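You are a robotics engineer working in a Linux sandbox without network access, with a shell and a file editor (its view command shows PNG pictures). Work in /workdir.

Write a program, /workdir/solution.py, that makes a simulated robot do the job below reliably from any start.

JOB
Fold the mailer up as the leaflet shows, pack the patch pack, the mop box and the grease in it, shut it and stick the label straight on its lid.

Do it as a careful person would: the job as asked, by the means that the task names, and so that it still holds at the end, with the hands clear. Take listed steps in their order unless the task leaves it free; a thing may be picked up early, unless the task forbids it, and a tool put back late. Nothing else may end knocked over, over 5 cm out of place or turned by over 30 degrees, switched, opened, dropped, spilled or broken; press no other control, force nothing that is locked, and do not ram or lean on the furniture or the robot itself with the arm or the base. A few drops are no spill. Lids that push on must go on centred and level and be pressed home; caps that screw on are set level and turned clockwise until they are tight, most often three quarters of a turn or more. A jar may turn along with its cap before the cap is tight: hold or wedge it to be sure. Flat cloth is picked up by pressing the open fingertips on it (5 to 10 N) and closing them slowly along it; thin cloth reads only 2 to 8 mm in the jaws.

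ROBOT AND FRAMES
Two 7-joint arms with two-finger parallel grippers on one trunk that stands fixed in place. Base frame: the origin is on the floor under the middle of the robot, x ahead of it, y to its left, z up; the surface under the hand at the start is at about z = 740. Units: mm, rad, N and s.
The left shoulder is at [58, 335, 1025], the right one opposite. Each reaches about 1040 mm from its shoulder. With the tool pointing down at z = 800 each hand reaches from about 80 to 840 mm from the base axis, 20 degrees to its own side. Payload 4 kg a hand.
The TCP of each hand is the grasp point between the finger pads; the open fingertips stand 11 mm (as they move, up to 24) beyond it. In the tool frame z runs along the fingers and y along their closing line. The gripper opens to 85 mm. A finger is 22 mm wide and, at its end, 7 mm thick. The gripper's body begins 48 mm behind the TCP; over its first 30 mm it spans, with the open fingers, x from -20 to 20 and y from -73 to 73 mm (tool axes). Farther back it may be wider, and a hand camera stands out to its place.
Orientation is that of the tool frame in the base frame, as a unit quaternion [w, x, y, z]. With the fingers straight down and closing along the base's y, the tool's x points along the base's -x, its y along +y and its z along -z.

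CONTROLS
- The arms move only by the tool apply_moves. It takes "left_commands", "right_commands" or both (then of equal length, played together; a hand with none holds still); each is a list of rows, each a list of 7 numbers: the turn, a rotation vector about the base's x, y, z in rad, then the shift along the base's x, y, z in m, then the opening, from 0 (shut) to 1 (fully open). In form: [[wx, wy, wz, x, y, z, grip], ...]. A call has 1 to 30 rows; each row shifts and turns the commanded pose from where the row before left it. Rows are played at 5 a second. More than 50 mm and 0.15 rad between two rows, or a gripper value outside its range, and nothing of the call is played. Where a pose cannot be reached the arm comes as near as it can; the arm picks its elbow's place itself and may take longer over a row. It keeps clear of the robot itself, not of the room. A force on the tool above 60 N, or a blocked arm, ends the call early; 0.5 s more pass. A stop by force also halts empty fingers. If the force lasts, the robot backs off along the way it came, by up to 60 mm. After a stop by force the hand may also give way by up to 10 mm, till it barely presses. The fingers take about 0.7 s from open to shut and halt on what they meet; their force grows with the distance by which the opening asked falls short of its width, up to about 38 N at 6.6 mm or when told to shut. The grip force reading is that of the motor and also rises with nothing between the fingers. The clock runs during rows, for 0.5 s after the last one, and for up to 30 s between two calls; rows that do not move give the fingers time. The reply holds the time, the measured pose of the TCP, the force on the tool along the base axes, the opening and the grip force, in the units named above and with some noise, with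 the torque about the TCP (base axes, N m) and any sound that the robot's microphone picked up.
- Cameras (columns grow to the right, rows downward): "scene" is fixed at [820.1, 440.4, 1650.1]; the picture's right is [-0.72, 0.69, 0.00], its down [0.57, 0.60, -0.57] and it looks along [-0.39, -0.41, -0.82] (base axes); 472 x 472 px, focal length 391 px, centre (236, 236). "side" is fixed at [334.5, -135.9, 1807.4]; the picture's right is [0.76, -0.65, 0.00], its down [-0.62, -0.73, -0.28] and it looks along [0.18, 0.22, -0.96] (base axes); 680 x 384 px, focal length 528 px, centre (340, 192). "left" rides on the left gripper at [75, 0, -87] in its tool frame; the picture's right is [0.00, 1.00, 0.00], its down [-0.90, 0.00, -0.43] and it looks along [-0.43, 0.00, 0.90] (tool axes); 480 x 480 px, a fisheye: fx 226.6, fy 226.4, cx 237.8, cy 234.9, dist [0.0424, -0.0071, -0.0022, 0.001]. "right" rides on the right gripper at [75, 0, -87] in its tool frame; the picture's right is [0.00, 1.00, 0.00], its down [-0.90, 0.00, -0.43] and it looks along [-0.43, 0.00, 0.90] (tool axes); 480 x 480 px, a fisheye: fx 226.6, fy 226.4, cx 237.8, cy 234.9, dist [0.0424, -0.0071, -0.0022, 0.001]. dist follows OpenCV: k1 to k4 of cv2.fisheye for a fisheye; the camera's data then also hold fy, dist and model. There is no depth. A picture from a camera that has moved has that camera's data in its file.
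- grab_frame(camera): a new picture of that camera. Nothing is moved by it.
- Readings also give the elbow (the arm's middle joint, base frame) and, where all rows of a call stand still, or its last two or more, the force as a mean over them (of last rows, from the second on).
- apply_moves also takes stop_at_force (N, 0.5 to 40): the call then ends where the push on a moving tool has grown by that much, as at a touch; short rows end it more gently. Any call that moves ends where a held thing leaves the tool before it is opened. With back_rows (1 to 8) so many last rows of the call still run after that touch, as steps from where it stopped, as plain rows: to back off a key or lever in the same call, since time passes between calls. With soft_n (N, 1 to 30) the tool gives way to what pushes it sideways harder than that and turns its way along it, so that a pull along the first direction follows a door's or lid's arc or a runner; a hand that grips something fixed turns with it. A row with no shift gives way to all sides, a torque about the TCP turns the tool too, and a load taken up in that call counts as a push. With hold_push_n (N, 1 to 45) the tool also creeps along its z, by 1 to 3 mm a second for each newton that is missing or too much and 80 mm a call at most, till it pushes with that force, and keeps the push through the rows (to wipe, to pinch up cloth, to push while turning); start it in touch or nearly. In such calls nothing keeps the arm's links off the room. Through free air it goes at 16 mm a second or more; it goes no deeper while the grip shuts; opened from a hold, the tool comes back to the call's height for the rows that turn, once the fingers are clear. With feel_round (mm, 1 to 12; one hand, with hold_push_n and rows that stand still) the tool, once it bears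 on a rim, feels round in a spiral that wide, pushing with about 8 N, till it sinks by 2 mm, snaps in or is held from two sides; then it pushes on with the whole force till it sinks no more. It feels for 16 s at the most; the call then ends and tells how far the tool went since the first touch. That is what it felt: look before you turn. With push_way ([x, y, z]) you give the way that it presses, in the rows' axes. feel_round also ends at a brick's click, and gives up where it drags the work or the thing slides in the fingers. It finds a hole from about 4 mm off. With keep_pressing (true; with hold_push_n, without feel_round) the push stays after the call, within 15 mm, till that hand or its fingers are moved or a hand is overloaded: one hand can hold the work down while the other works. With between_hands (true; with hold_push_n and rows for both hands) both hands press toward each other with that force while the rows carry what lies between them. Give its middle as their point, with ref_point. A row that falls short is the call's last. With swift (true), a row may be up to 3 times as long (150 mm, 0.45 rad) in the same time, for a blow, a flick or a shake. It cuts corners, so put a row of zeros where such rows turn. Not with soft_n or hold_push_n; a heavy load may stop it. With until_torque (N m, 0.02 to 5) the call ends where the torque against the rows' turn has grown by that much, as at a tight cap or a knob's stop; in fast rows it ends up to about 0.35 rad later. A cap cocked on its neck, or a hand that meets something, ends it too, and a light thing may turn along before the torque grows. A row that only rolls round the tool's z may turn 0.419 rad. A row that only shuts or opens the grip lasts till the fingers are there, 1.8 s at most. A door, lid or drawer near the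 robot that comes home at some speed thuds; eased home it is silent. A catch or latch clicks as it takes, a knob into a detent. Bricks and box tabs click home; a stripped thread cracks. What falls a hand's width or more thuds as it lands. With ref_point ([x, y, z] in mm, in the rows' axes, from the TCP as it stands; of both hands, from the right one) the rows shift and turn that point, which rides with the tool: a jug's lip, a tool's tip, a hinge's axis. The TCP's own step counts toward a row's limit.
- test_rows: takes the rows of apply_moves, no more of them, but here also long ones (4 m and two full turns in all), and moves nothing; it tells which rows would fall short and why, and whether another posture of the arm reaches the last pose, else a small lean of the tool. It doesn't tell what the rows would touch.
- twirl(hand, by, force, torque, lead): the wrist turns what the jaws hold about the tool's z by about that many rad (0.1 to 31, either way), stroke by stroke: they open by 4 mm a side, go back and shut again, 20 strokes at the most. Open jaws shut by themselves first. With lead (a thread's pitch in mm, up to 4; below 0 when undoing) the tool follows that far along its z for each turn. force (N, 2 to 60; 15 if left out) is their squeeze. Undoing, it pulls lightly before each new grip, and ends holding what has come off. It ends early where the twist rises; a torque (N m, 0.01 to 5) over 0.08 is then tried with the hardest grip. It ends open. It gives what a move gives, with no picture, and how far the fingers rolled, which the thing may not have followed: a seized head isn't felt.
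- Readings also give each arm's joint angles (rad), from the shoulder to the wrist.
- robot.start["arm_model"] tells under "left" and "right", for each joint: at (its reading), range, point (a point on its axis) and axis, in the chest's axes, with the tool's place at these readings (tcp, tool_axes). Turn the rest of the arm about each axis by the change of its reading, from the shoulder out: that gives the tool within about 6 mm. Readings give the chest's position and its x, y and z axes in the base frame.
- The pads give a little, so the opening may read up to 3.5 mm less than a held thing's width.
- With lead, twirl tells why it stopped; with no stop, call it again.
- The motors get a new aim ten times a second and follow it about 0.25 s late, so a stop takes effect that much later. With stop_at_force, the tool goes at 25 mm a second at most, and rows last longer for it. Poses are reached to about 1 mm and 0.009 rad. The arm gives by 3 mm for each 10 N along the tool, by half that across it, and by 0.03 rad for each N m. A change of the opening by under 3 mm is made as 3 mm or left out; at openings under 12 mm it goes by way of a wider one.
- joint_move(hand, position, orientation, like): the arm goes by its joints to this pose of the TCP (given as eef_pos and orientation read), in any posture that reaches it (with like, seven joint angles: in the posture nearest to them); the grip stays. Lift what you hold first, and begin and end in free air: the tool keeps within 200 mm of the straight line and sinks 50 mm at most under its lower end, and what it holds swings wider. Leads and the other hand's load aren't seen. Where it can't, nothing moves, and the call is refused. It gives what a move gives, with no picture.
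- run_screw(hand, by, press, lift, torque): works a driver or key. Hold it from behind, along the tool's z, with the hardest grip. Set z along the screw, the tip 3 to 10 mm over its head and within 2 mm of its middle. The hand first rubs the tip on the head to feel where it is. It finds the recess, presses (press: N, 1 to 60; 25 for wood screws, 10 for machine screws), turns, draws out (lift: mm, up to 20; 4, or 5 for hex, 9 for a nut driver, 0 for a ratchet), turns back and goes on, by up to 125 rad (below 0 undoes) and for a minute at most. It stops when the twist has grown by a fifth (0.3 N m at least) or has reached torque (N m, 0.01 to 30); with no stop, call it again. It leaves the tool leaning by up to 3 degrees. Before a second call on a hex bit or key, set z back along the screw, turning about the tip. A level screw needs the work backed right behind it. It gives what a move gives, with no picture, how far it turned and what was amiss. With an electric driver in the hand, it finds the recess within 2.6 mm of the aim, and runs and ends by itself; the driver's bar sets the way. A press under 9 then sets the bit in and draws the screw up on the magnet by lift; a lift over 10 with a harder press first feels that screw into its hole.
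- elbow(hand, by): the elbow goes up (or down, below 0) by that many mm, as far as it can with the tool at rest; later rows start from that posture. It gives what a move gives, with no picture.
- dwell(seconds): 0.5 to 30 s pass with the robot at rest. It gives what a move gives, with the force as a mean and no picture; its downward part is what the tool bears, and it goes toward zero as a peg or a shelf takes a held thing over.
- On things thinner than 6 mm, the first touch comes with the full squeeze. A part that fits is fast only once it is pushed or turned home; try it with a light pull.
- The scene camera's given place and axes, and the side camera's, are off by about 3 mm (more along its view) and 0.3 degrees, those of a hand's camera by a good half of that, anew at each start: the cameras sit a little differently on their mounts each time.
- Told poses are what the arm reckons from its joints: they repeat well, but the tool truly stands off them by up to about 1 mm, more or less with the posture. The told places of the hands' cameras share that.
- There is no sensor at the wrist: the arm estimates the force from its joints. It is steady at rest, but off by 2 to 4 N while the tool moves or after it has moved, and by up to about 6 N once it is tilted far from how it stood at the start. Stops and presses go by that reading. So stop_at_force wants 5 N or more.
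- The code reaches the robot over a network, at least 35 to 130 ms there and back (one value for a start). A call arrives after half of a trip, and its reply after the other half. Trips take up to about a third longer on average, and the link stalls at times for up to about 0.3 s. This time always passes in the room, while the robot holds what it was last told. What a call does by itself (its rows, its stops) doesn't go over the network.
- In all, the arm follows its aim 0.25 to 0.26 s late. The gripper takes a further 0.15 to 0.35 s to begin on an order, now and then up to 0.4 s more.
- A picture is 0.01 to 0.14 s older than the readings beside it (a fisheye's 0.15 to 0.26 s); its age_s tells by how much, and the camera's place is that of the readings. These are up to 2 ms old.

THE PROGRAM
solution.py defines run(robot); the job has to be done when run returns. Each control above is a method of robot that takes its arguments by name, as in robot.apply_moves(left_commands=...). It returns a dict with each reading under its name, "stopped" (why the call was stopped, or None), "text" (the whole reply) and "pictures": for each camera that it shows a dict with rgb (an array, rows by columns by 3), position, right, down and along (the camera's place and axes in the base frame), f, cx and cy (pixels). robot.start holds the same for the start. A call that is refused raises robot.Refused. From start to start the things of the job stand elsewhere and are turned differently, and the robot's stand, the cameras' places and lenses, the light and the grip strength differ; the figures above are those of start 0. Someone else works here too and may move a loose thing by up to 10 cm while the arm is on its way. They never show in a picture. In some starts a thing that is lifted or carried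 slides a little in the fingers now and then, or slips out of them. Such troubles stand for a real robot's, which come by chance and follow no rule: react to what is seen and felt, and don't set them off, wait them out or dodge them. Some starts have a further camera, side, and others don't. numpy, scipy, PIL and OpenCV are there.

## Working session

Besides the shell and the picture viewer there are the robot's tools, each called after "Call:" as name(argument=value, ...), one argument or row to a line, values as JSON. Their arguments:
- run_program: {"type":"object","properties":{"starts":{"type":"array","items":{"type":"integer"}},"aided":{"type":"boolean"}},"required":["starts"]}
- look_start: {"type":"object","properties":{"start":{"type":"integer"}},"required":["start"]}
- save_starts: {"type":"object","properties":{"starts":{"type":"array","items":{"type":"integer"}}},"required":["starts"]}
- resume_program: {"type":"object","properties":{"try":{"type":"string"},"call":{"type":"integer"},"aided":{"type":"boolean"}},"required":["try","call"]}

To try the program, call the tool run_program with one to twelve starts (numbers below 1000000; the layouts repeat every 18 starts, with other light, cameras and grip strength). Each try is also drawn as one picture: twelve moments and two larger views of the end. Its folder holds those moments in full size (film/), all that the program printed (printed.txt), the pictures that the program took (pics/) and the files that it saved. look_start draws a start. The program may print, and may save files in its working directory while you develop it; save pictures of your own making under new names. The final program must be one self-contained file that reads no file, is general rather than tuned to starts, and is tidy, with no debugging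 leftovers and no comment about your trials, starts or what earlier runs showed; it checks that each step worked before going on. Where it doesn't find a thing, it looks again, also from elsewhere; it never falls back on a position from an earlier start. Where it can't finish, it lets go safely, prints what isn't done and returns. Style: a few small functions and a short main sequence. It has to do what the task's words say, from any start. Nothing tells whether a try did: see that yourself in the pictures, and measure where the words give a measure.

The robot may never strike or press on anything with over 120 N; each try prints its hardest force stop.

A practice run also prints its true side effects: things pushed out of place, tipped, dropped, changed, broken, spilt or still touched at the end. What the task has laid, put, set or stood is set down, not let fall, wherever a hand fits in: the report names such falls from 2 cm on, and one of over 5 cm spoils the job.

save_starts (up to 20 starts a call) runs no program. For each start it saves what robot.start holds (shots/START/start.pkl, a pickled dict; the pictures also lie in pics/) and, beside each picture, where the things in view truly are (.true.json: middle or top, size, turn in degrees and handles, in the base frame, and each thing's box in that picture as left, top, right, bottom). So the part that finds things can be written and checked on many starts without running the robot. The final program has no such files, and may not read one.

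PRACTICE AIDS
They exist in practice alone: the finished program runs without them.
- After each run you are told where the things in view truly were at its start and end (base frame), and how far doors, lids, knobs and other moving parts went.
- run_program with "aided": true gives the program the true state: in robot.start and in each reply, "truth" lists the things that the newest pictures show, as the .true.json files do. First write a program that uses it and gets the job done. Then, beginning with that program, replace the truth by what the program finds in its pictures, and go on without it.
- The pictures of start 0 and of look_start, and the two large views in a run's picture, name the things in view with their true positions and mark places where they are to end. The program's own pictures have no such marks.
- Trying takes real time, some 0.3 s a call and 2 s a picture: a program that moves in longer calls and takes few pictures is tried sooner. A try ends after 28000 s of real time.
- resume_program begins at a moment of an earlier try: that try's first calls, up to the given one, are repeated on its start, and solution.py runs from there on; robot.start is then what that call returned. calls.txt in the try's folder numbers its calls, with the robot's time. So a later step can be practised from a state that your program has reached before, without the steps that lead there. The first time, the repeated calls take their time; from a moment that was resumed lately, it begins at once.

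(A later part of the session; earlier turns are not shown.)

View /workdir/tmp/m_scene0.png

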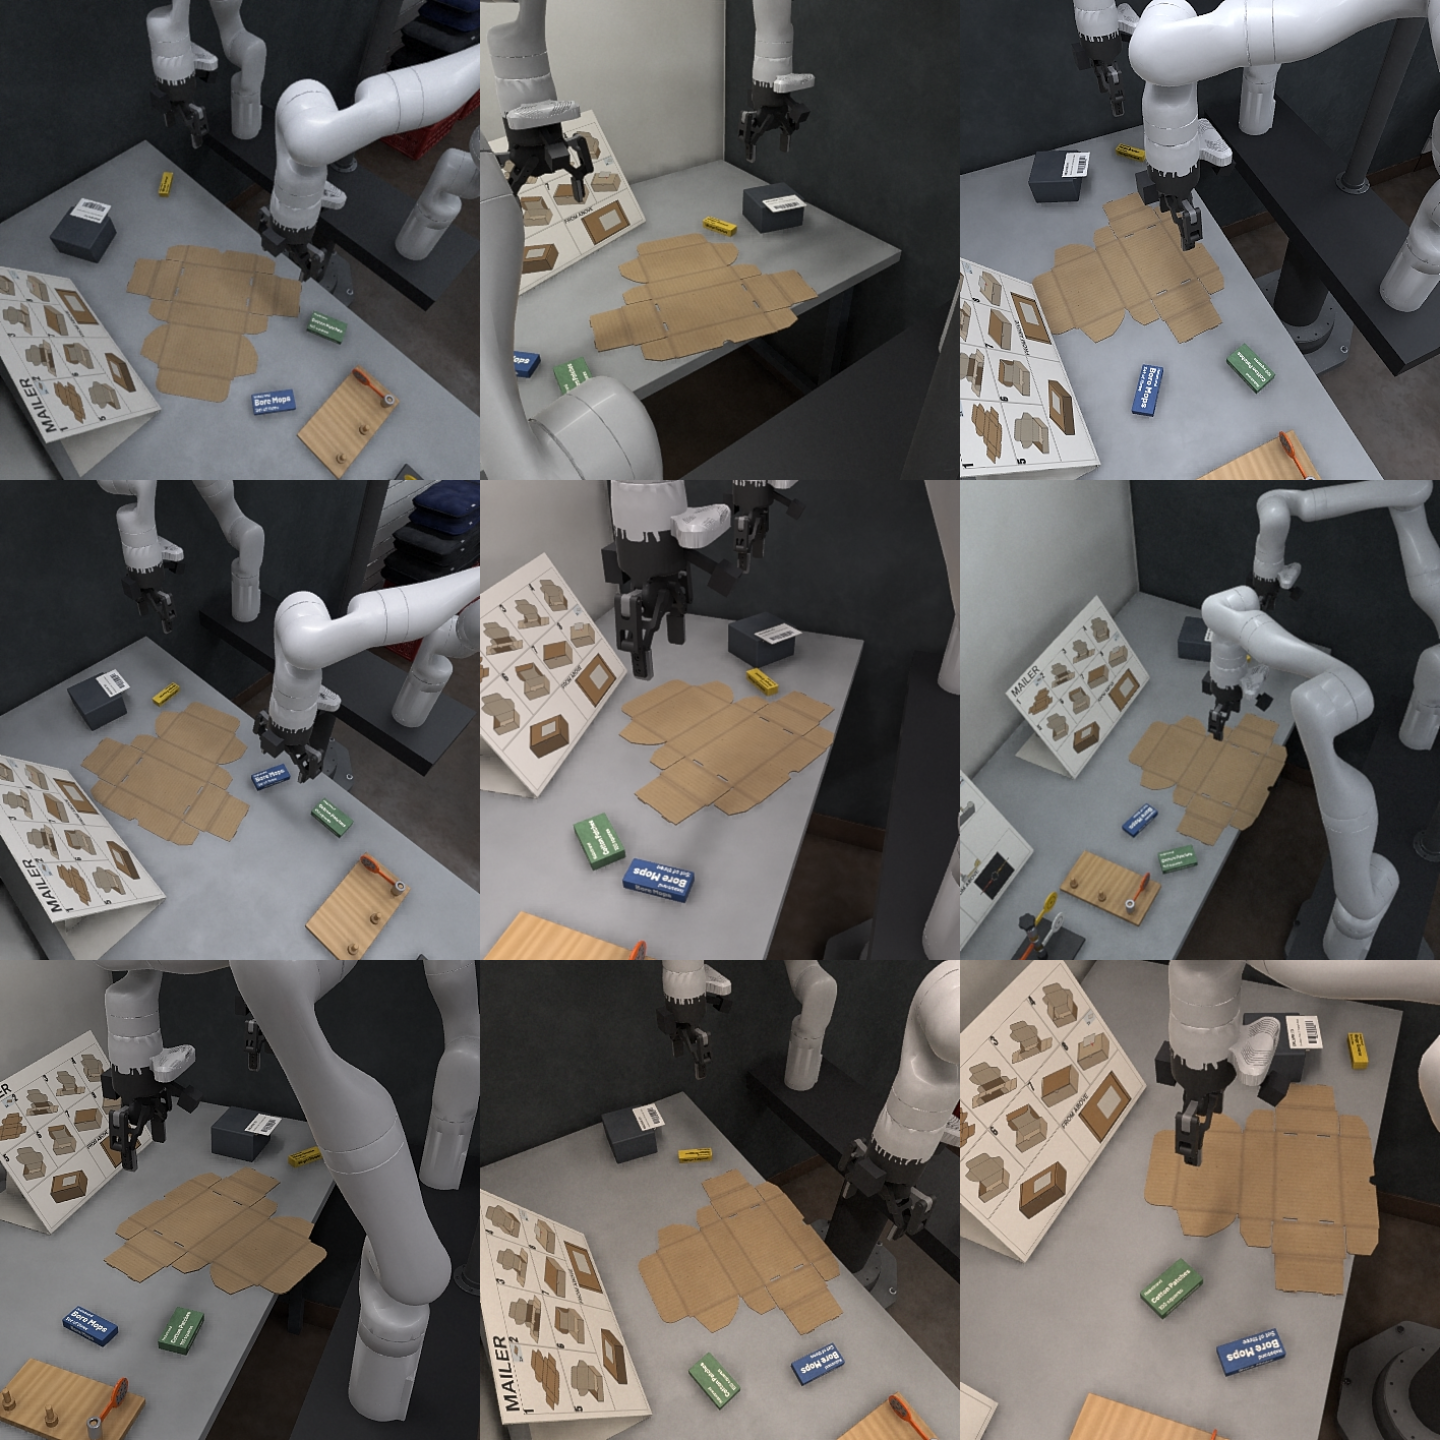

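View /workdir/tmp/m_scene1.png

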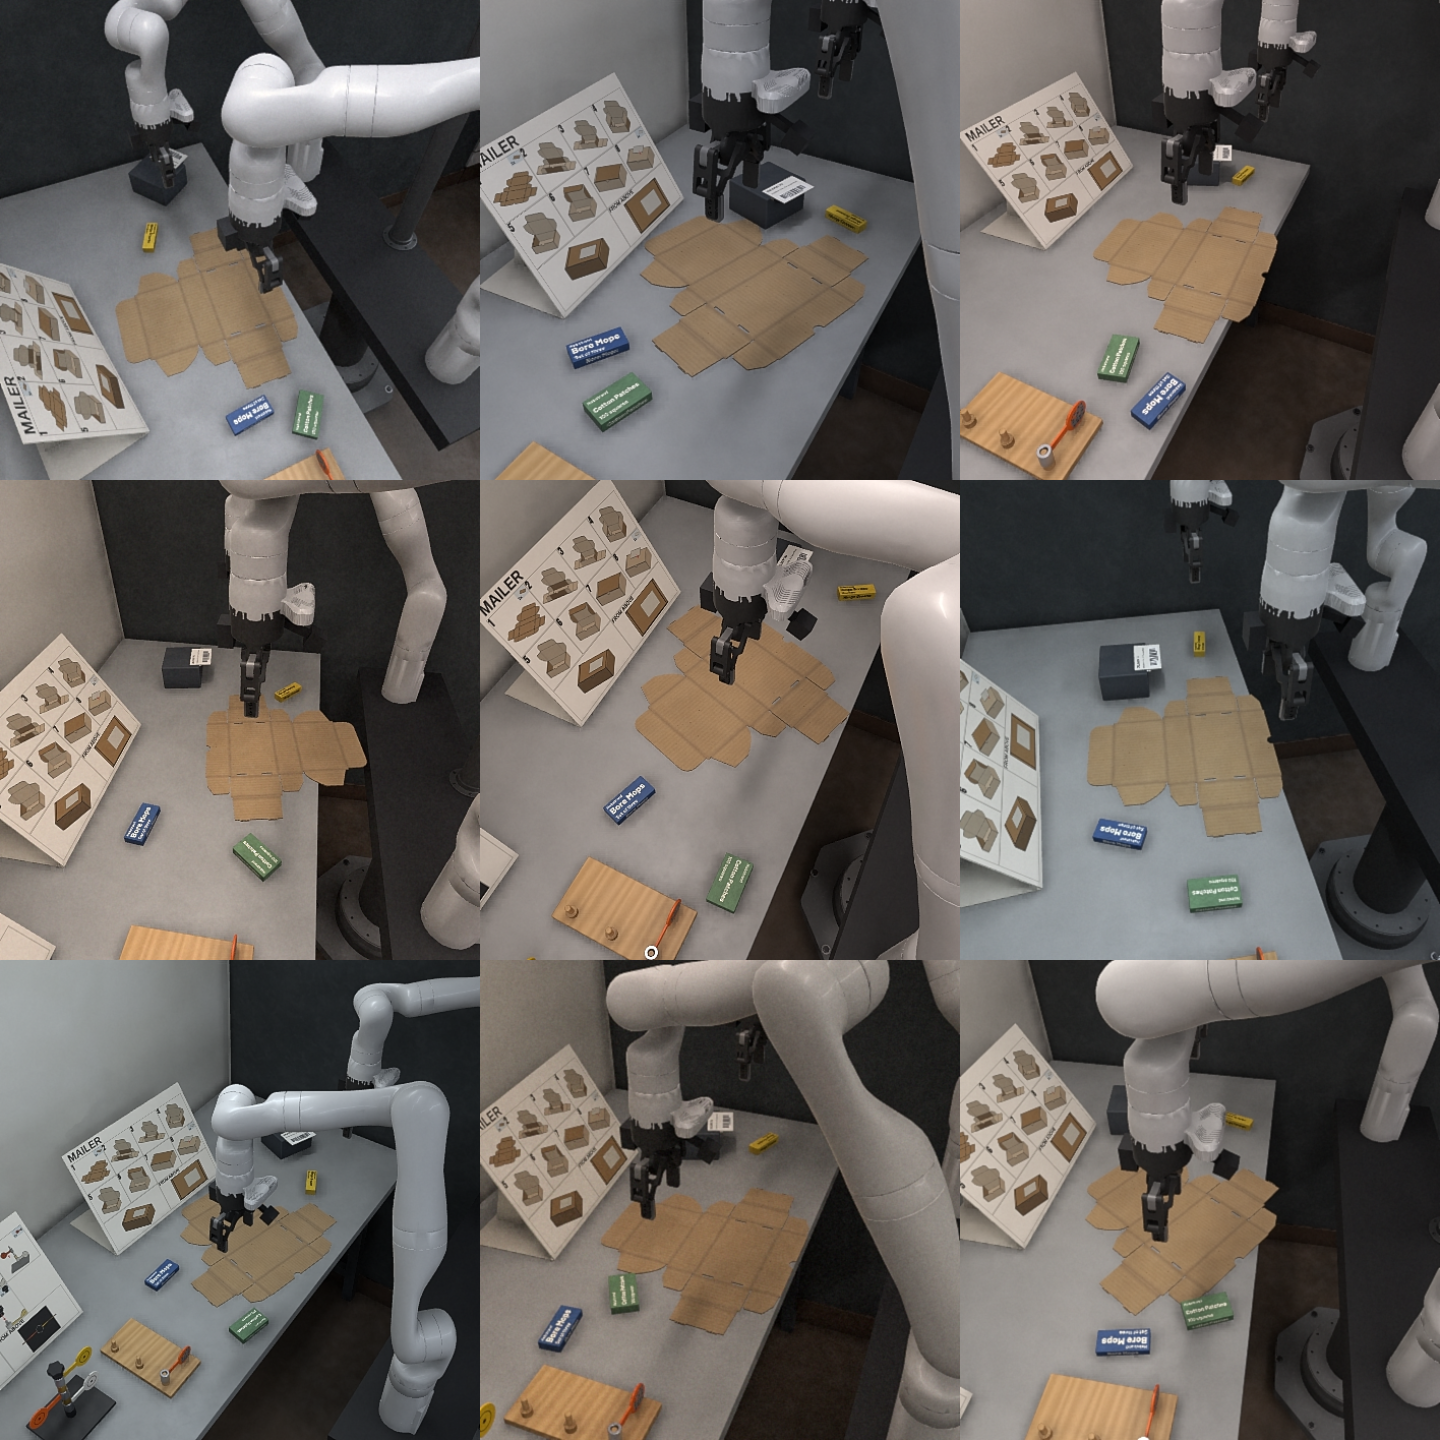

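View /workdir/tmp/m_right0.png

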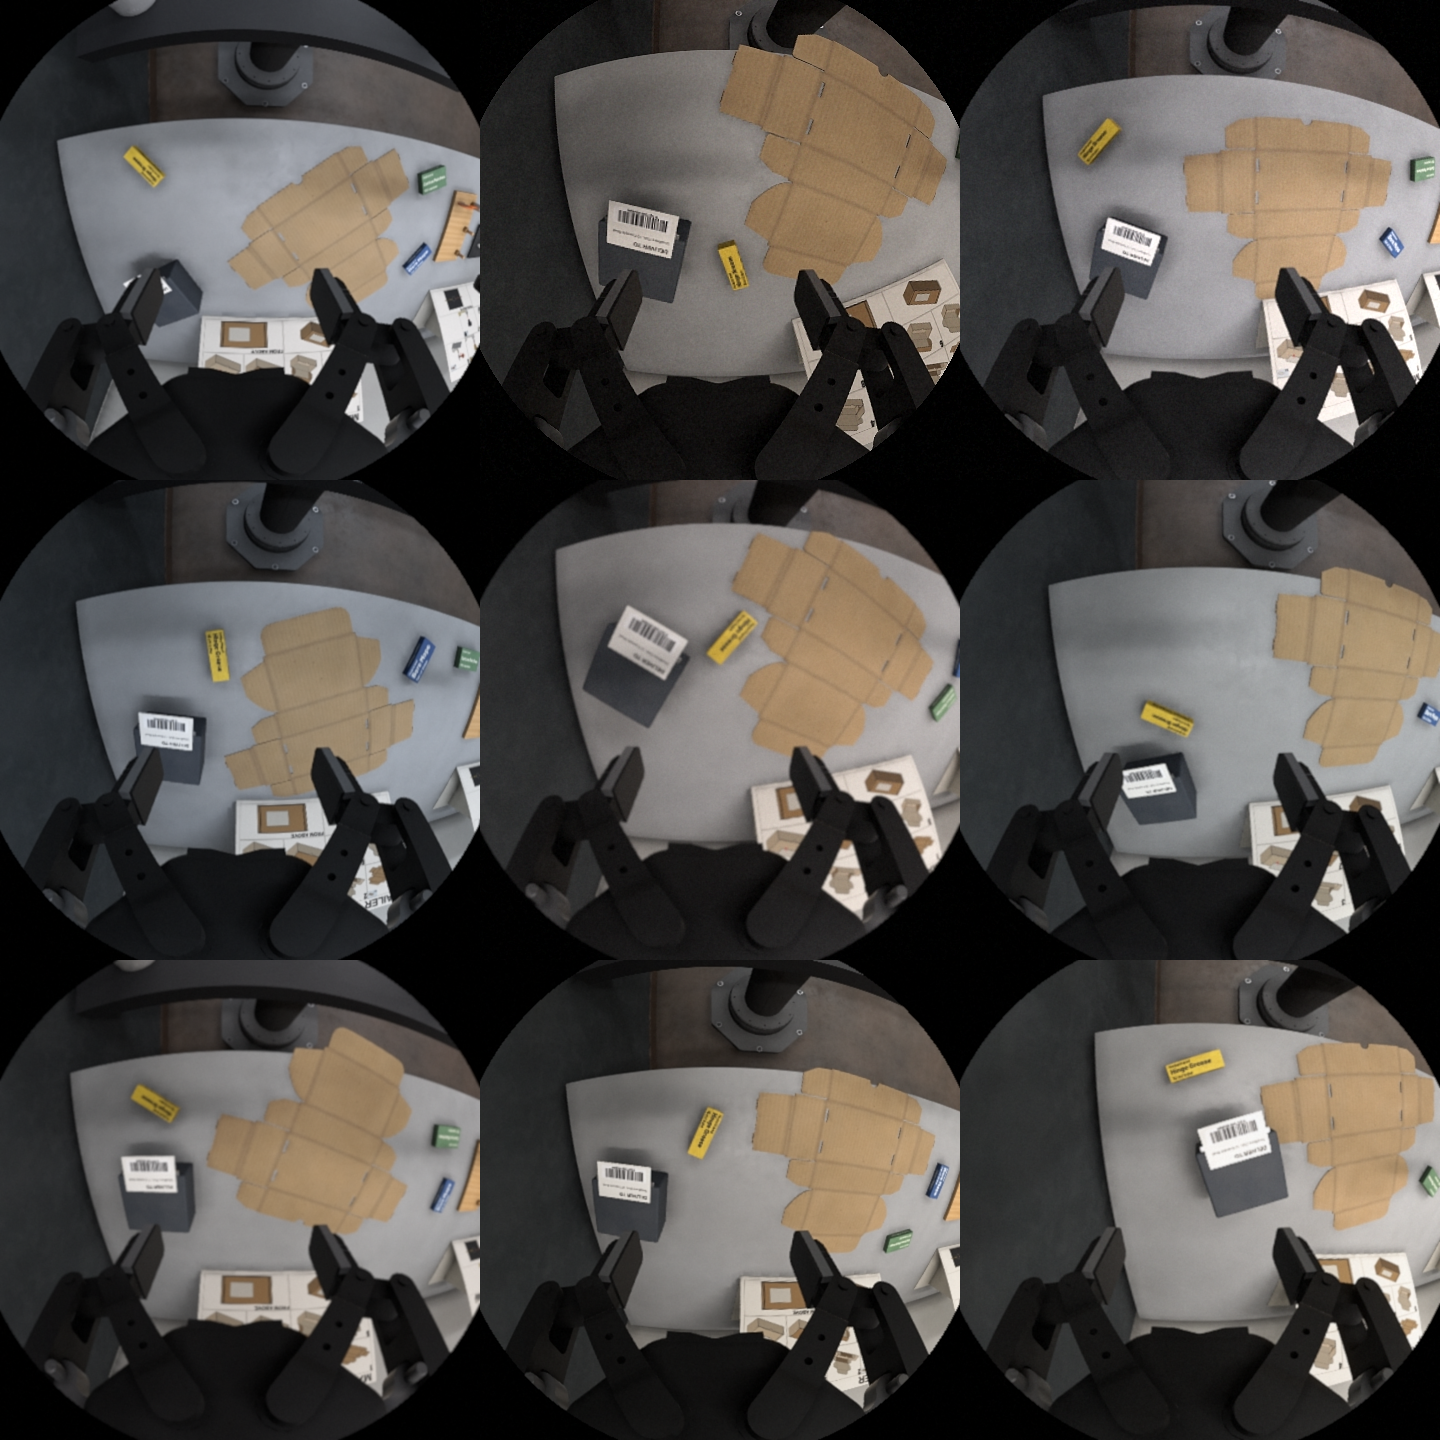

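```bash
cd /workdir; cat > tmp/geo.py <<'E'
import numpy as np, cv2, pickle, json
def project(pic,P):
    P=np.asarray(P,float); d=P-np.asarray(pic['position'])
    x=d@np.asarray(pic['right']); y=d@np.asarray(pic['down']); z=d@np.asarray(pic['along'])
    if 'dist' in pic:
        r=np.hypot(x,y)+1e-9; th=np.arctan2(r,z); k=pic['dist']
        td=th*(1+k[0]*th**2+k[1]*th**4+k[2]*th**6+k[3]*th**8)
        return np.stack([pic['cx']+pic['f']*td*x/r,pic['cy']+pic['fy']*td*y/r],-1)
    return np.stack([pic['cx']+pic['f']*x/z,pic['cy']+pic['f']*y/z],-1)
def ortho(pic,x0,x1,y0,y1,z,s=1.0):
    xs=np.arange(x1,x0,-1/s); ys=np.arange(y1,y0,-1/s)
    X,Y=np.meshgrid(xs,ys,indexing='ij')
    uv=project(pic,np.stack([X,Y,np.full_like(X,z)],-1)).astype(np.float32)
    return cv2.remap(pic['rgb'],uv[...,0],uv[...,1],cv2.INTER_CUBIC)
def load(i): return pickle.load(open(f'/workdir/shots/{i}/start.pkl','rb'))
def loadpic(path):
    d=json.load(open(path[:-4]+'.json')); d['rgb']=cv2.imread(path)[...,::-1].copy(); return d
E
cat > tmp/o.py <<'E'
import sys; sys.path.insert(0,'tmp')
from geo import *
ims=[]
for i in range(18):
    d=load(i)
    im=ortho(d['pictures']['scene'],200,1200,-700,700,740,0.4)
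    for x in range(200,1200,100): cv2.line(im,(0,int((1200-x)*.4)),(10,int((1200-x)*.4)),(255,0,0)); 
    for y in range(-700,700,100): cv2.line(im,(int((700-y)*.4),0),(int((700-y)*.4),10),(255,0,0) if y else (0,255,0)); 
    cv2.putText(im,str(i),(20,40),0,1,(255,255,0),2)
    ims.append(im[...,::-1])
    print(i,d['chest position'],d['left_eef_pos'],d['right_eef_pos'],list(d['pictures']),d['pictures']['scene']['position'],d['pictures']['scene']['f'],d['pictures']['scene']['rgb'].shape)
for k in range(2):
    cv2.imwrite(f'tmp/o{k}.png',np.vstack([np.hstack(ims[k*9+r*3:k*9+r*3+3]) for r in range(3)]))
E
python3 tmp/o.py
```

```text
0 [0.2, 0.0, 1024.9] [495.7, 222.0, 1030.4] [438.2, -136.2, 1075.1] ['scene', 'right', 'left', 'side'] [ 820.1  440.4 1650.1] 390.9 (472, 472, 3)
1 [0.0, -0.1, 1024.9] [507.0, 195.1, 1012.7] [531.2, -272.3, 981.4] ['scene', 'right', 'left', 'side'] [-178.8  388.5 1353.4] 482.9 (472, 472, 3)
2 [0.1, -0.1, 1024.7] [516.7, 168.7, 1028.4] [510.6, -185.9, 1050.1] ['scene', 'right', 'left', 'side'] [ 690.3  623.4 1582.4] 444.1 (472, 472, 3)
3 [0.1, 0.0, 1024.9] [562.4, 277.3, 976.5] [514.5, -174.5, 1039.3] ['scene', 'right', 'left', 'side'] [ 913.4  514.8 1610.6] 394.0 (472, 472, 3)
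4 [-0.0, 0.2, 1024.8] [466.9, 278.1, 1052.0] [505.1, -201.4, 1008.3] ['scene', 'right', 'left', 'side'] [ 212.7  773.3 1344.4] 518.0 (472, 472, 3)
5 [0.2, 0.1, 1024.8] [446.6, 109.9, 1066.7] [531.9, -331.8, 1005.2] ['scene', 'right', 'left', 'side'] [  81.6  993.5 2141.5] 648.4 (472, 472, 3)
6 [-0.0, 0.1, 1024.9] [472.5, 268.0, 1056.3] [434.8, -149.1, 1050.0] ['scene', 'right', 'left', 'side'] [  15.5 1021.8 1570.9] 648.4 (472, 472, 3)
7 [0.1, -0.2, 1024.8] [465.6, 280.9, 1042.2] [506.7, -196.6, 1043.4] ['scene', 'right', 'left', 'side'] [ 870.   494.7 1562.7] 431.1 (472, 472, 3)
8 [0.0, 0.1, 1024.8] [574.6, 80.5, 991.8] [527.9, -407.6, 1030.0] ['scene', 'right', 'left', 'side'] [ 428.3  549.8 1564.5] 583.1 (472, 472, 3)
9 [0.1, 0.1, 1024.8] [439.9, 134.1, 1075.9] [489.8, -235.0, 990.4] ['scene', 'right', 'left', 'side'] [ 625.6  511.3 1675.6] 441.8 (472, 472, 3)
10 [0.0, -0.1, 1024.8] [448.0, 105.2, 1040.4] [466.9, -277.7, 1056.8] ['scene', 'right', 'left', 'side'] [ 141.9  645.5 1422.7] 571.1 (472, 472, 3)
11 [0.0, 0.0, 1024.8] [490.8, 231.0, 1056.3] [504.4, -202.1, 1006.0] ['scene', 'right', 'left', 'side'] [ 247.3  745.  1398.2] 436.3 (472, 472, 3)
12 [0.1, -0.2, 1024.7] [421.0, 185.8, 1084.7] [503.2, -206.4, 1028.2] ['scene', 'right', 'left', 'side'] [ 364.1  696.3 1461.1] 402.2 (472, 472, 3)
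13 [-0.1, 0.0, 1024.8] [452.1, 83.7, 1049.4] [558.6, -364.5, 1010.3] ['scene', 'right', 'left', 'side'] [ 264.8  533.7 1638. ] 516.0 (472, 472, 3)
14 [-0.2, 0.1, 1024.8] [450.4, 93.2, 1070.4] [500.4, -376.5, 1013.5] ['scene', 'right', 'left', 'side'] [ 638.5  576.7 1522.5] 480.0 (472, 472, 3)
15 [-0.1, -0.1, 1024.8] [483.9, 335.6, 1050.7] [443.4, -122.2, 1066.2] ['scene', 'right', 'left', 'side'] [ -63.5 1101.3 2049.1] 648.4 (472, 472, 3)
16 [0.1, -0.0, 1024.9] [508.1, 190.7, 998.5] [515.2, -266.6, 1022.4] ['scene', 'right', 'left', 'side'] [ 126.8  937.4 1584.4] 648.4 (472, 472, 3)
17 [-0.1, -0.1, 1024.9] [474.1, 266.2, 1003.6] [508.8, -192.6, 1019.0] ['scene', 'right', 'left', 'side'] [ 352.8  703.3 1496.6] 460.3 (472, 472, 3)
```

View /workdir/tmp/o0.png

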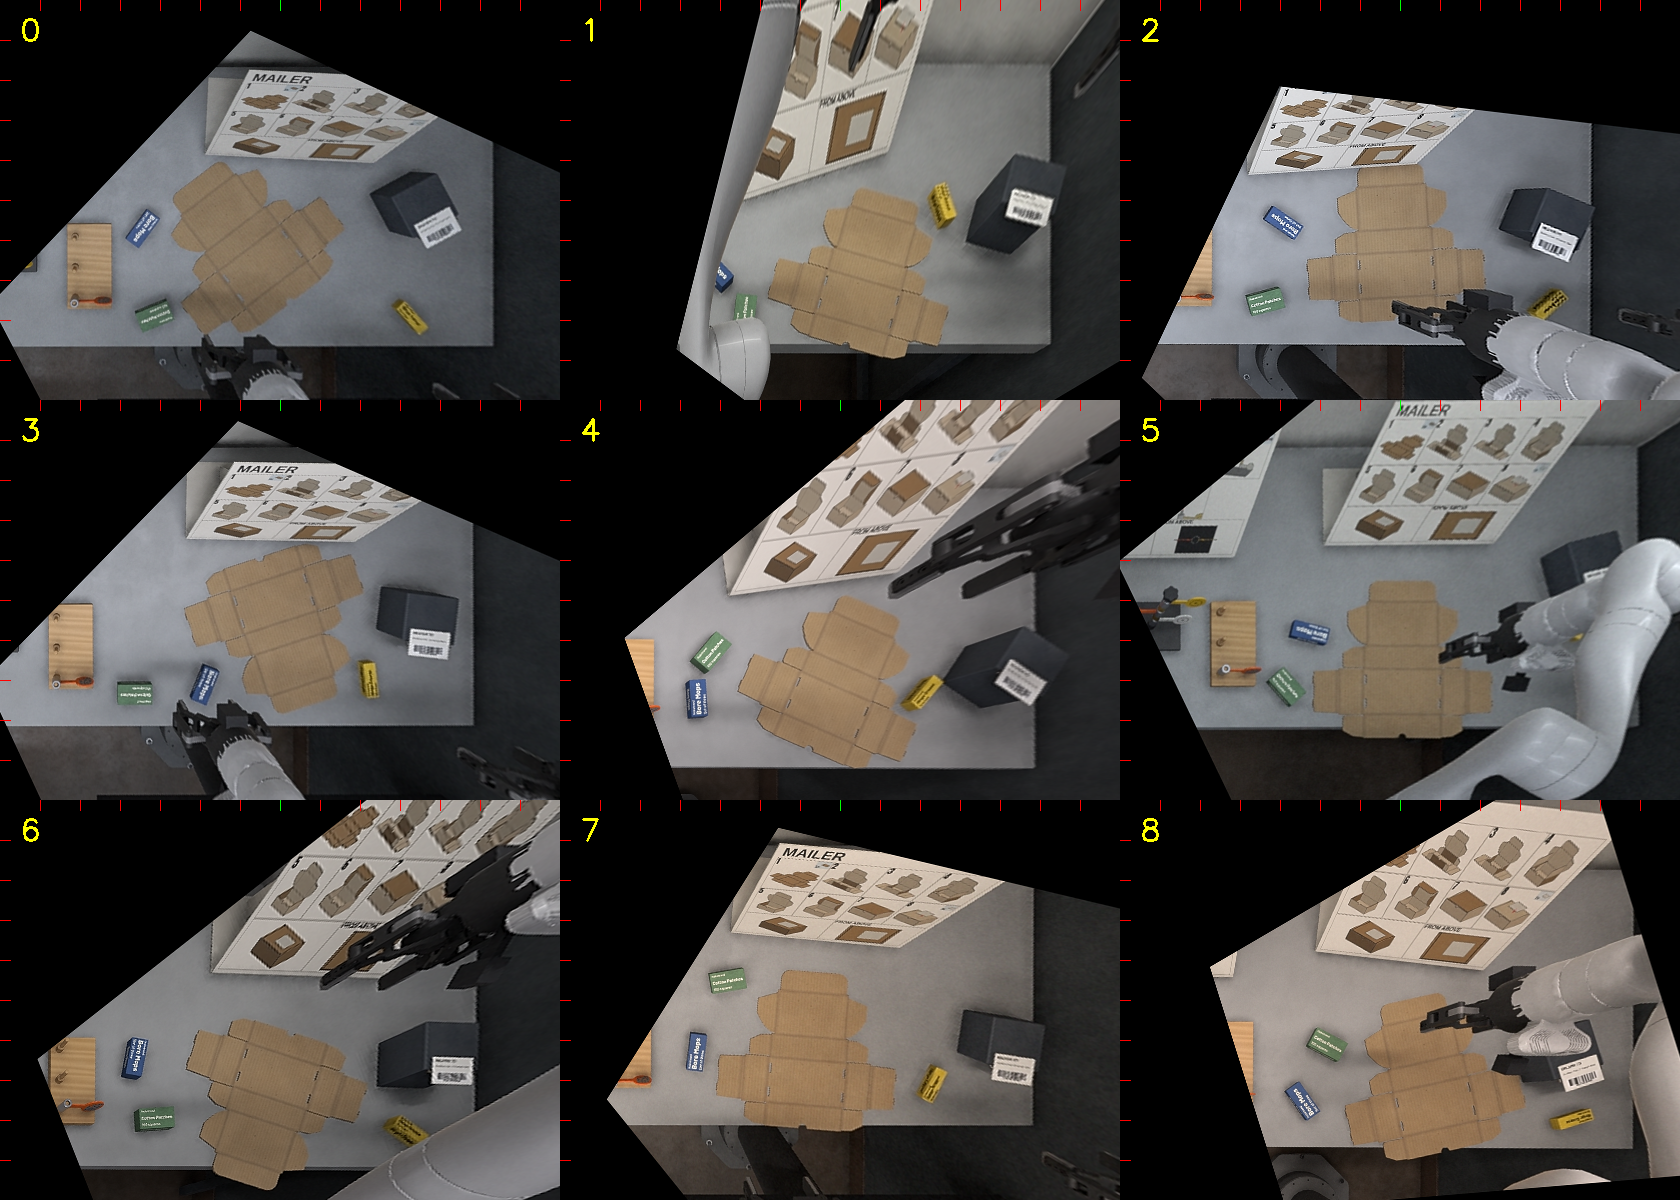

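```bash
cd /workdir; cat > tmp/lib0.py <<'E'
import numpy as np, cv2, pickle, json, time
from scipy.spatial.transform import Rotation as Rot
np.set_printoptions(precision=1,suppress=True,linewidth=200)
def quatR(q): return Rot.from_quat([q[1],q[2],q[3],q[0]]).as_matrix()
def unit(v): v=np.asarray(v,float); return v/np.linalg.norm(v)
def rot(axis,deg): return Rot.from_rotvec(unit(axis)*np.radians(deg)).as_matrix()
DOWN=np.diag([-1.,1,-1])
class Bot:
    def __init__(s,robot):
        s.r=robot; s.last=robot.start; s.grip={h:min(1,s.last[h+'_opening']/85) for h in('left','right')}
    def pose(s,h): return np.array(s.last[h+'_eef_pos'],float),quatR(s.last[h+'_orientation'])
    def go(s,h,p=None,R=None,g=None,step=45,turn=0.14,**kw):
        p0,R0=s.pose(h); p=p0 if p is None else np.array(p,float); R=R0 if R is None else R
        if g is not None: s.grip[h]=g
        w=Rot.from_matrix(R@R0.T).as_rotvec(); d=p-p0
        n=max(1,int(np.ceil(max(np.linalg.norm(d)/step,np.linalg.norm(w)/turn))))
        rows=[[*(w/n),*(d/n/1000),s.grip[h]] for _ in range(n)]
        while rows:
            s.last=s.r.apply_moves(**{h+'_commands':[[float(x) for x in r] for r in rows[:30]]},**kw); rows=rows[30:]
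        return s.last
E
cat tmp/lib0.py > solution.py; cat >> solution.py <<'E'
def run(robot):
    b=Bot(robot)
    r=b.go('left',[450,350,1050])
    print(r['text']); print(r.keys(), list(r['pictures']))
    b.go('right',[430,-330,1050])
    # leaflet
    R=rot([0,1,0],-35)@DOWN
    b.go('left',[700,-20,1000],R)
    r=robot.grab_frame(camera='left'); print(r['text'],r.keys())
    for y in (100,-20,-140):
      for x,z in ((850,990),(810,930)):
        b.go('left',[x,y,z],R); robot.grab_frame(camera='left')
    b.go('left',[540,50,1000],DOWN)
    b.go('left',[540,50,870],rot([0,1,0],25)@DOWN); robot.grab_frame(camera='left')
    b.go('left',[450,350,1050],DOWN)
    b.go('right',[600,-340,880],rot([0,1,0],0)@DOWN); robot.grab_frame(camera='right')
    b.go('right',[500,-340,880],rot([0,1,0],-40)@DOWN); robot.grab_frame(camera='right')
    print(b.last['text'])
E
```

```text
(no output)
```

Call:
run_program(
  starts=[0],
  aided=true,
)

```text
start 0: the program ran to its end; ended at 27 s after 24 calls; force stops 0; side effects: none; picture: runs/002_start0/film.png
truly, at the start (base frame, mm): mailer middle [537.0, 48.0, 741.0], turned -53.0 degrees; patch pack middle [417.0, 320.0, 749.0], turned 112.0 degrees; mailer inside top [540.0, 51.0, 743.0], turned -53.0 degrees; mop box middle [633.0, 349.0, 748.0], turned 144.0 degrees; grease middle [414.0, -311.0, 750.0], turned -138.0 degrees; label middle [647.0, -322.0, 816.0], turned -62.0 degrees; mailer left back ear middle [531.0, 195.0, 741.0], turned to 0.0 degrees (shut 90.0, open 0.0); mailer left wall top middle [440.0, 176.0, 741.0], turned to 0.0 degrees (shut 90.0, open 0.0); mailer left inner wall middle [421.0, 201.0, 741.0], turned to 0.0 degrees (shut 90.0, open 0.0); mailer left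 outer wall middle [460.0, 150.0, 741.0], turned to -0.0 degrees (shut 90.0, open 0.0); mailer left lid wing middle [607.0, 237.0, 741.0], turned to 0.0 degrees (shut 90.0, open 0.0); mailer left front ear middle [397.0, 93.0, 741.0], turned to -0.0 degrees (shut 90.0, open 0.0); mailer back wall middle [605.0, 100.0, 741.0], turned to -0.0 degrees (shut 90.0, open 0.0); mailer lid middle [672.0, 151.0, 741.0], turned to -0.0 degrees (shut 90.0, open 0.0); mailer right front ear middle [542.0, -98.0, 741.0], turned to -0.0 degrees (shut 90.0, open 0.0); mailer front wall middle [469.0, -3.0, 741.0], turned to 0.0 degrees (shut 90.0, open 0.0)
truly, at the end (base frame, mm): mailer middle [537.0, 48.0, 741.0], turned -53.0 degrees; patch pack middle [417.0, 320.0, 749.0], turned 112.0 degrees; mailer inside top [540.0, 51.0, 743.0], turned -53.0 degrees; mop box middle [633.0, 349.0, 748.0], turned 144.0 degrees; grease middle [414.0, -311.0, 750.0], turned -138.0 degrees; label middle [647.0, -322.0, 816.0], turned -62.0 degrees; label feeder middle [694.0, -297.0, 777.0], turned -62.0 degrees; mailer right front ear middle [542.0, -98.0, 741.0], turned to -0.0 degrees (shut 90.0, open 0.0); pitted paddle middle [465.0, 475.0, 778.0], turned -90.0 degrees; mailer right inner wall middle [653.0, -105.0, 741.0], turned to 0.0 degrees (shut 90.0, open 0.0); mailer right wall top middle [633.0, -79.0, 741.0], turned to 0.0 degrees (shut 90.0, open 0.0); mailer right outer wall middle [614.0, -53.0, 741.0], turned to -0.0 degrees (shut 90.0, open 0.0); wooden peg block middle [540.0, 480.0, 765.0], turned -90.0 degrees; mailer left inner wall middle [421.0, 201.0, 741.0], turned to 0.0 degrees (shut 90.0, open 0.0); mailer left wall top middle [440.0, 176.0, 741.0], turned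 to 0.0 degrees (shut 90.0, open 0.0); mailer left back ear middle [531.0, 195.0, 741.0], turned to 0.0 degrees (shut 90.0, open 0.0)
truly, parts that move: mailer left back ear turns from 90 (shut) to 0 (open) degrees: 0 at the start, 0 to 0 on the way, 0 at the end; mailer left wall top turns from 90 (shut) to 0 (open) degrees: 0 at the start, 0 to 0 on the way, 0 at the end; mailer left inner wall turns from 90 (shut) to 0 (open) degrees: 0 at the start, 0 to 0 on the way, 0 at the end; mailer left outer wall turns from 90 (shut) to 0 (open) degrees: -0 at the start, -0 to -0 on the way, -0 at the end; mailer left lid wing turns from 90 (shut) to 0 (open) degrees: 0 at the start, 0 to 0 on the way, 0 at the end; mailer left front ear turns from 90 (shut) to 0 (open) degrees: -0 at the start, -0 to -0 on the way, -0 at the end; mailer back wall turns from 90 (shut) to 0 (open) degrees: -0 at the start, -0 to -0 on the way, -0 at the end; mailer lid turns from 90 (shut) to 0 (open) degrees: -0 at the start, -0 to -0 on the way, -0 at the end
time: 1.4
left_eef_pos: [449.8, 350.1, 1050.3]
left_orientation: [0.001, 0.0, 1.0, 0.0]
left_force: [-1.8, -2.7, -0.6]
left_wrist_torque: [0.35, -0.33, -0.14]
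left_opening: 85.2
left_grasp_force: 0.0
left_joint angles: [-0.792, 0.354, -1.019, 1.592, 0.307, 1.365, 2.88]
left_elbow: [153.0, 436.1, 1420.8]
right_eef_pos: [438.3, -136.2, 1075.1]
right_orientation: [-0.001, -0.001, 1.0, 0.0]
right_force: [0.1, -0.3, -0.3]
right_wrist_torque: [-0.01, 0.01, 0.06]
right_opening: 85.2
right_grasp_force: 0.0
right_joint angles: [-0.003, 0.349, -0.684, 1.422, 0.218, 1.449, 2.466]
right_elbow: [199.9, -336.9, 1422.0]
left joints allow a turn about the tool's z of: [0.873, -6.283]
chest position: [0.2, 0.0, 1024.9]
chest axes: [[1.0, 0.0, 0.0], [0.0, 1.0, 0.0], [0.0, 0.0, 1.0]]
dict_keys(['stopped', 'text', 'time', 'left_eef_pos', 'left_orientation', 'left_force', 'left_wrist_torque', 'left_opening', 'left_grasp_force', 'left_joint angles', 'left_elbow', 'right_eef_pos', 'right_orientation', 'right_force', 'right_wrist_torque', 'right_opening', 'right_grasp_force', 'right_joint angles', 'right_elbow', "left joints allow a turn about the tool's z of", 'chest position', 'chest axes', 'truth', 'pictures']) []
taken dict_keys(['stopped', 'text', 'taken', 'truth', 'pictures'])
time: 27.0
left_eef_pos: [450.8, 350.7, 1048.7]
left_orientation: [0.002, 0.001, 1.0, 0.001]
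left_force: [-0.7, -1.5, 0.5]
left_wrist_torque: [0.14, -0.19, -0.03]
left_opening: 85.2
left_grasp_force: 0.1
left_joint angles: [-0.81, 0.37, -1.056, 1.593, 0.33, 1.367, 2.861]
left_elbow: [154.9, 441.9, 1419.1]
right_eef_pos: [499.6, -340.8, 881.4]
right_orientation: [0.343, 0.005, 0.939, 0.001]
right_force: [2.1, 0.4, 0.0]
right_wrist_torque: [0.02, 0.32, -0.07]
right_opening: 85.2
right_grasp_force: 0.1
right_joint angles: [0.363, 0.384, 0.527, 2.498, 0.529, -0.463, 2.625]
right_elbow: [211.9, -278.8, 1414.0]
right joints allow a turn about the tool's z of: [6.283, -1.222]
chest position: [0.2, 0.0, 1024.9]
chest axes: [[1.0, 0.0, 0.0], [0.0, 1.0, 0.0], [0.0, 0.0, 1.0]]
```

```bash
cd /workdir; ls -R runs/002_start0 | head -70; cat runs/002_start0/calls.txt
```

```text
runs/002_start0:
calls.txt
film
film.png
pics
printed.txt
solution.py

runs/002_start0/film:
00_0s.png
01_0s.png
02_6s.png
03_6s.png
04_11s.png
05_11s.png
06_18s.png
07_18s.png
08_24s.png
09_24s.png
10_27s.png
11_27s.png

runs/002_start0/pics:
000_left.json
000_left.png
000_right.json
000_right.png
000_scene.json
000_scene.png
000_side.json
000_side.png
005_left.json
005_left.png
007_left.json
007_left.png
009_left.json
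009_left.png
011_left.json
011_left.png
014_left.json
014_left.png
016_left.json
016_left.png
018_left.json
018_left.png
022_left.json
022_left.png
026_right.json
026_right.png
028_right.json
028_right.png
1 1.4 s apply_moves
2 3.0 s apply_moves
3 5.7 s apply_moves
4 5.8 s grab_frame
5 7.4 s apply_moves
6 7.6 s grab_frame
7 8.8 s apply_moves
8 8.9 s grab_frame
9 10.7 s apply_moves
10 10.8 s grab_frame
11 12.4 s apply_moves
12 12.6 s grab_frame
13 14.2 s apply_moves
14 14.3 s grab_frame
15 15.4 s apply_moves
16 15.6 s grab_frame
17 18.4 s apply_moves
18 19.8 s apply_moves
19 19.9 s grab_frame
20 22.4 s apply_moves
21 24.4 s apply_moves
22 24.5 s grab_frame
23 27.0 s apply_moves
24 27.1 s grab_frame
```

```bash
cd /workdir; python3 -c "
import cv2,numpy as np
p='runs/002_start0/pics/'
n=['005_left','007_left','011_left','016_left','022_left','026_right','028_right','009_left','018_left']
ims=[cv2.imread(p+x+'.png') for x in n]
cv2.imwrite('tmp/a.png',np.vstack([np.hstack(ims[r*3:r*3+3]) for r in range(3)]))"
```

```text
(no output)
```

View /workdir/tmp/a.png

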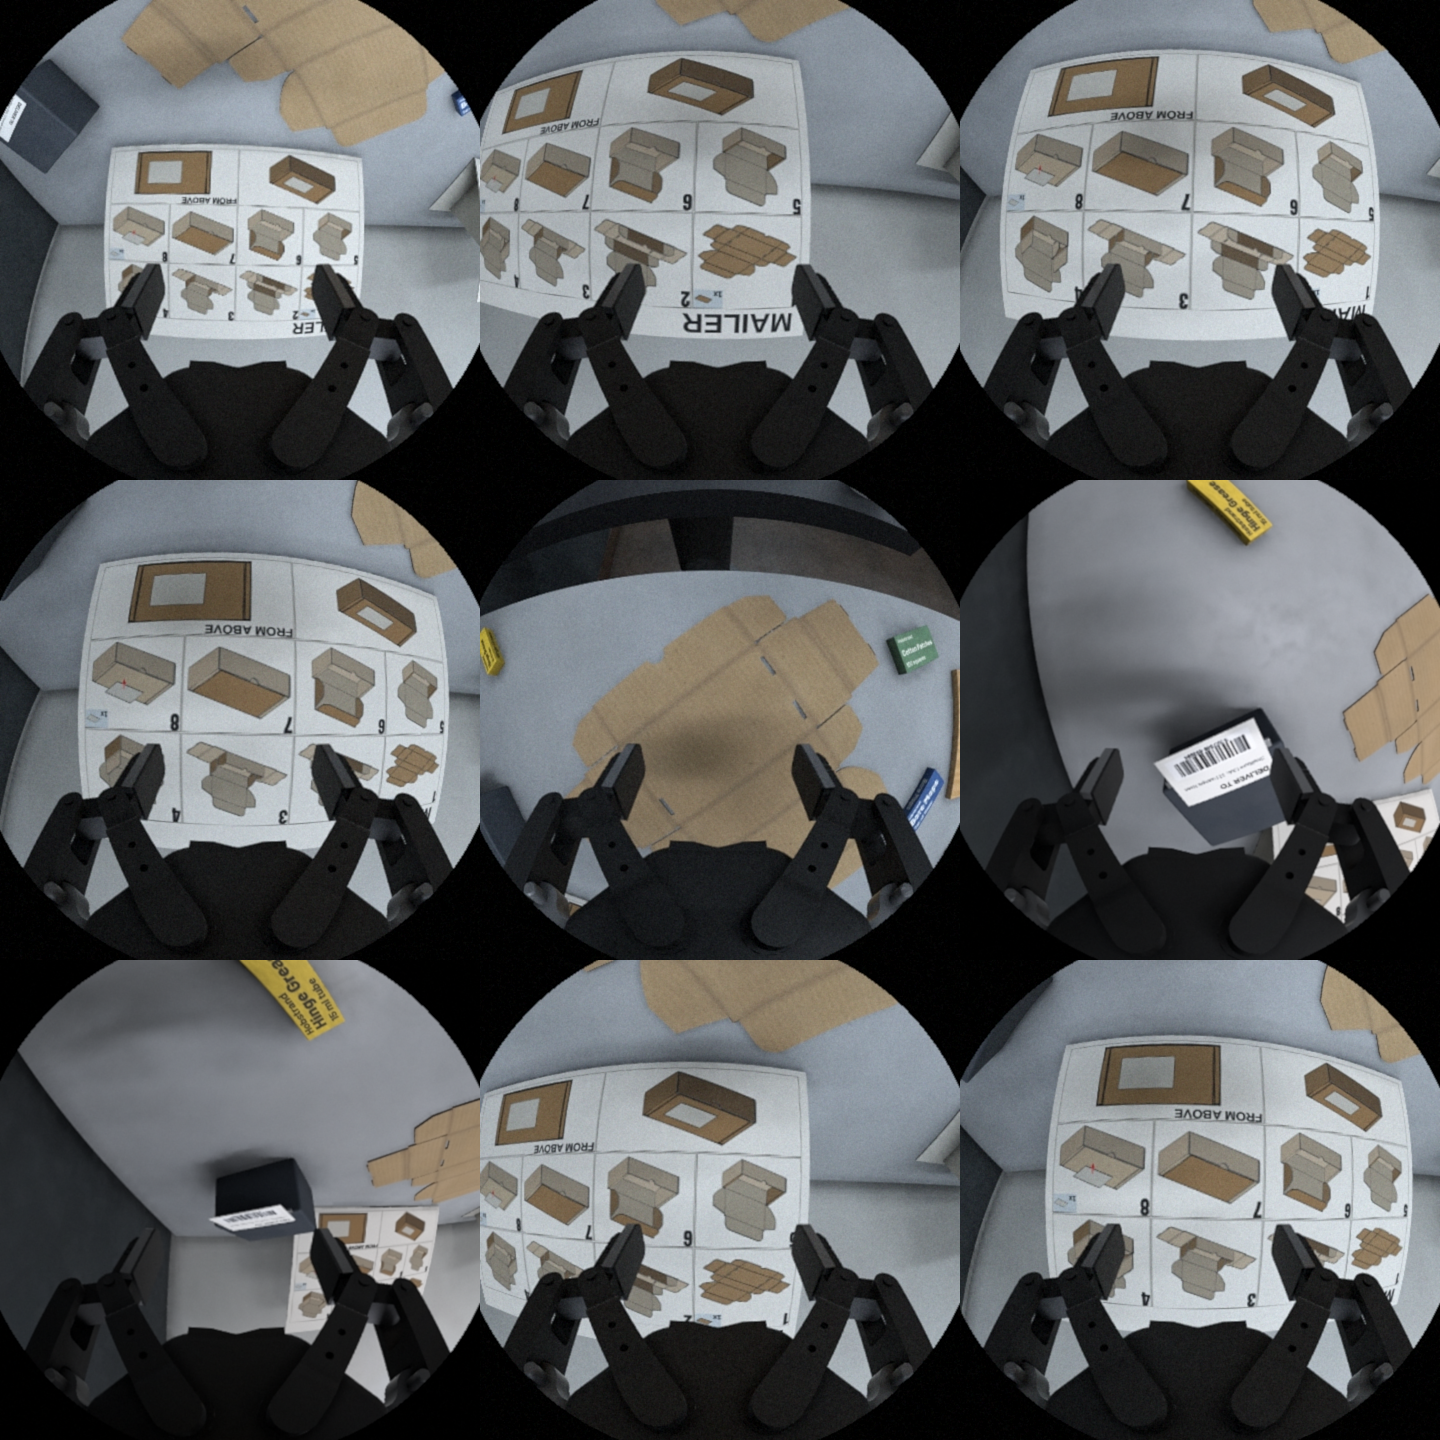

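```bash
cd /workdir; cat >> tmp/geo.py <<'E'
def ray(pic,uv):
    uv=np.asarray(uv,float)
    x=(uv[...,0]-pic['cx'])/pic['f']; y=(uv[...,1]-pic['cy'])/pic.get('fy',pic['f'])
    if 'dist' in pic:
        td=np.hypot(x,y)+1e-9; th=td.copy(); k=pic['dist']
        for _ in range(10): th=td/(1+k[0]*th**2+k[1]*th**4+k[2]*th**6+k[3]*th**8)
        d=np.stack([np.sin(th)*x/td,np.sin(th)*y/td,np.cos(th)],-1)
    else: d=np.stack([x,y,np.ones_like(x)],-1)
    d=d@np.array([pic['right'],pic['down'],pic['along']]); return d/np.linalg.norm(d,axis=-1,keepdims=True)
def tri(obs):
    A=np.zeros((3,3)); b=np.zeros(3)
    for pic,uv in obs:
        d=ray(pic,uv); M=np.eye(3)-np.outer(d,d); A+=M; b+=M@np.array(pic['position'])
    return np.linalg.solve(A,b)
def plane(pic,o,u,v,nu,nv,s):
    U,V=np.meshgrid(np.arange(0,nu,1/s),np.arange(0,nv,1/s))
    uv=project(pic,np.asarray(o)+U[...,None]*np.asarray(u)+V[...,None]*np.asarray(v)).astype(np.float32)
    return cv2.remap(pic['rgb'],uv[...,0],uv[...,1],cv2.INTER_CUBIC)
E
python3 -c "
import sys; sys.path.insert(0,'tmp')
from geo import *
p='runs/002_start0/pics/'
a,b,c,d=[loadpic(p+x+'_left.png') for x in ('005','007','011','016')]
print(tri([(a,(363,157)),(b,(320,60)),(c,(398,79)),(d,(436,101))]))
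print(tri([(a,(111,147)),(c,(70,70)),(d,(101,82))]))
print(tri([(a,(238,205)),(b,(120,118)),(c,(236,119)),(d,(295,160))]))
print(tri([(b,(213,212)),(c,(325,216)),(d,(385,255))]))
"
```

```text
[811.14953246 191.44346295 744.3626312 ]
[ 797.14766995 -225.42580706  743.5426304 ]
[849.13098281 -17.78027625 830.00302129]
[904.12002858  74.37760838 901.83442404]
```

```bash
cd /workdir; cat tmp/lib0.py > solution.py; cat >> solution.py <<'E'
def run(robot):
    b=Bot(robot)
    b.go('right',[430,-330,1050])
    R=rot([0,1,0],-38)@DOWN
    b.go('left',[700,-20,1000],R,g=0)
    o=np.array([804,-17,744.]); u=unit([14,417,0]); v=unit([97,-3,158]); n=np.cross(v,u); n*=-np.sign(n[0])
    for s in (300,205,110):
      for y in ((155,52,-52,-155) if s!=205 else (-155,-52,52,155)):
        b.go('left',o+u*y+v*s+n*32,R); robot.dwell(seconds=0.5); robot.grab_frame(camera='left')
E
```

```text
(no output)
```

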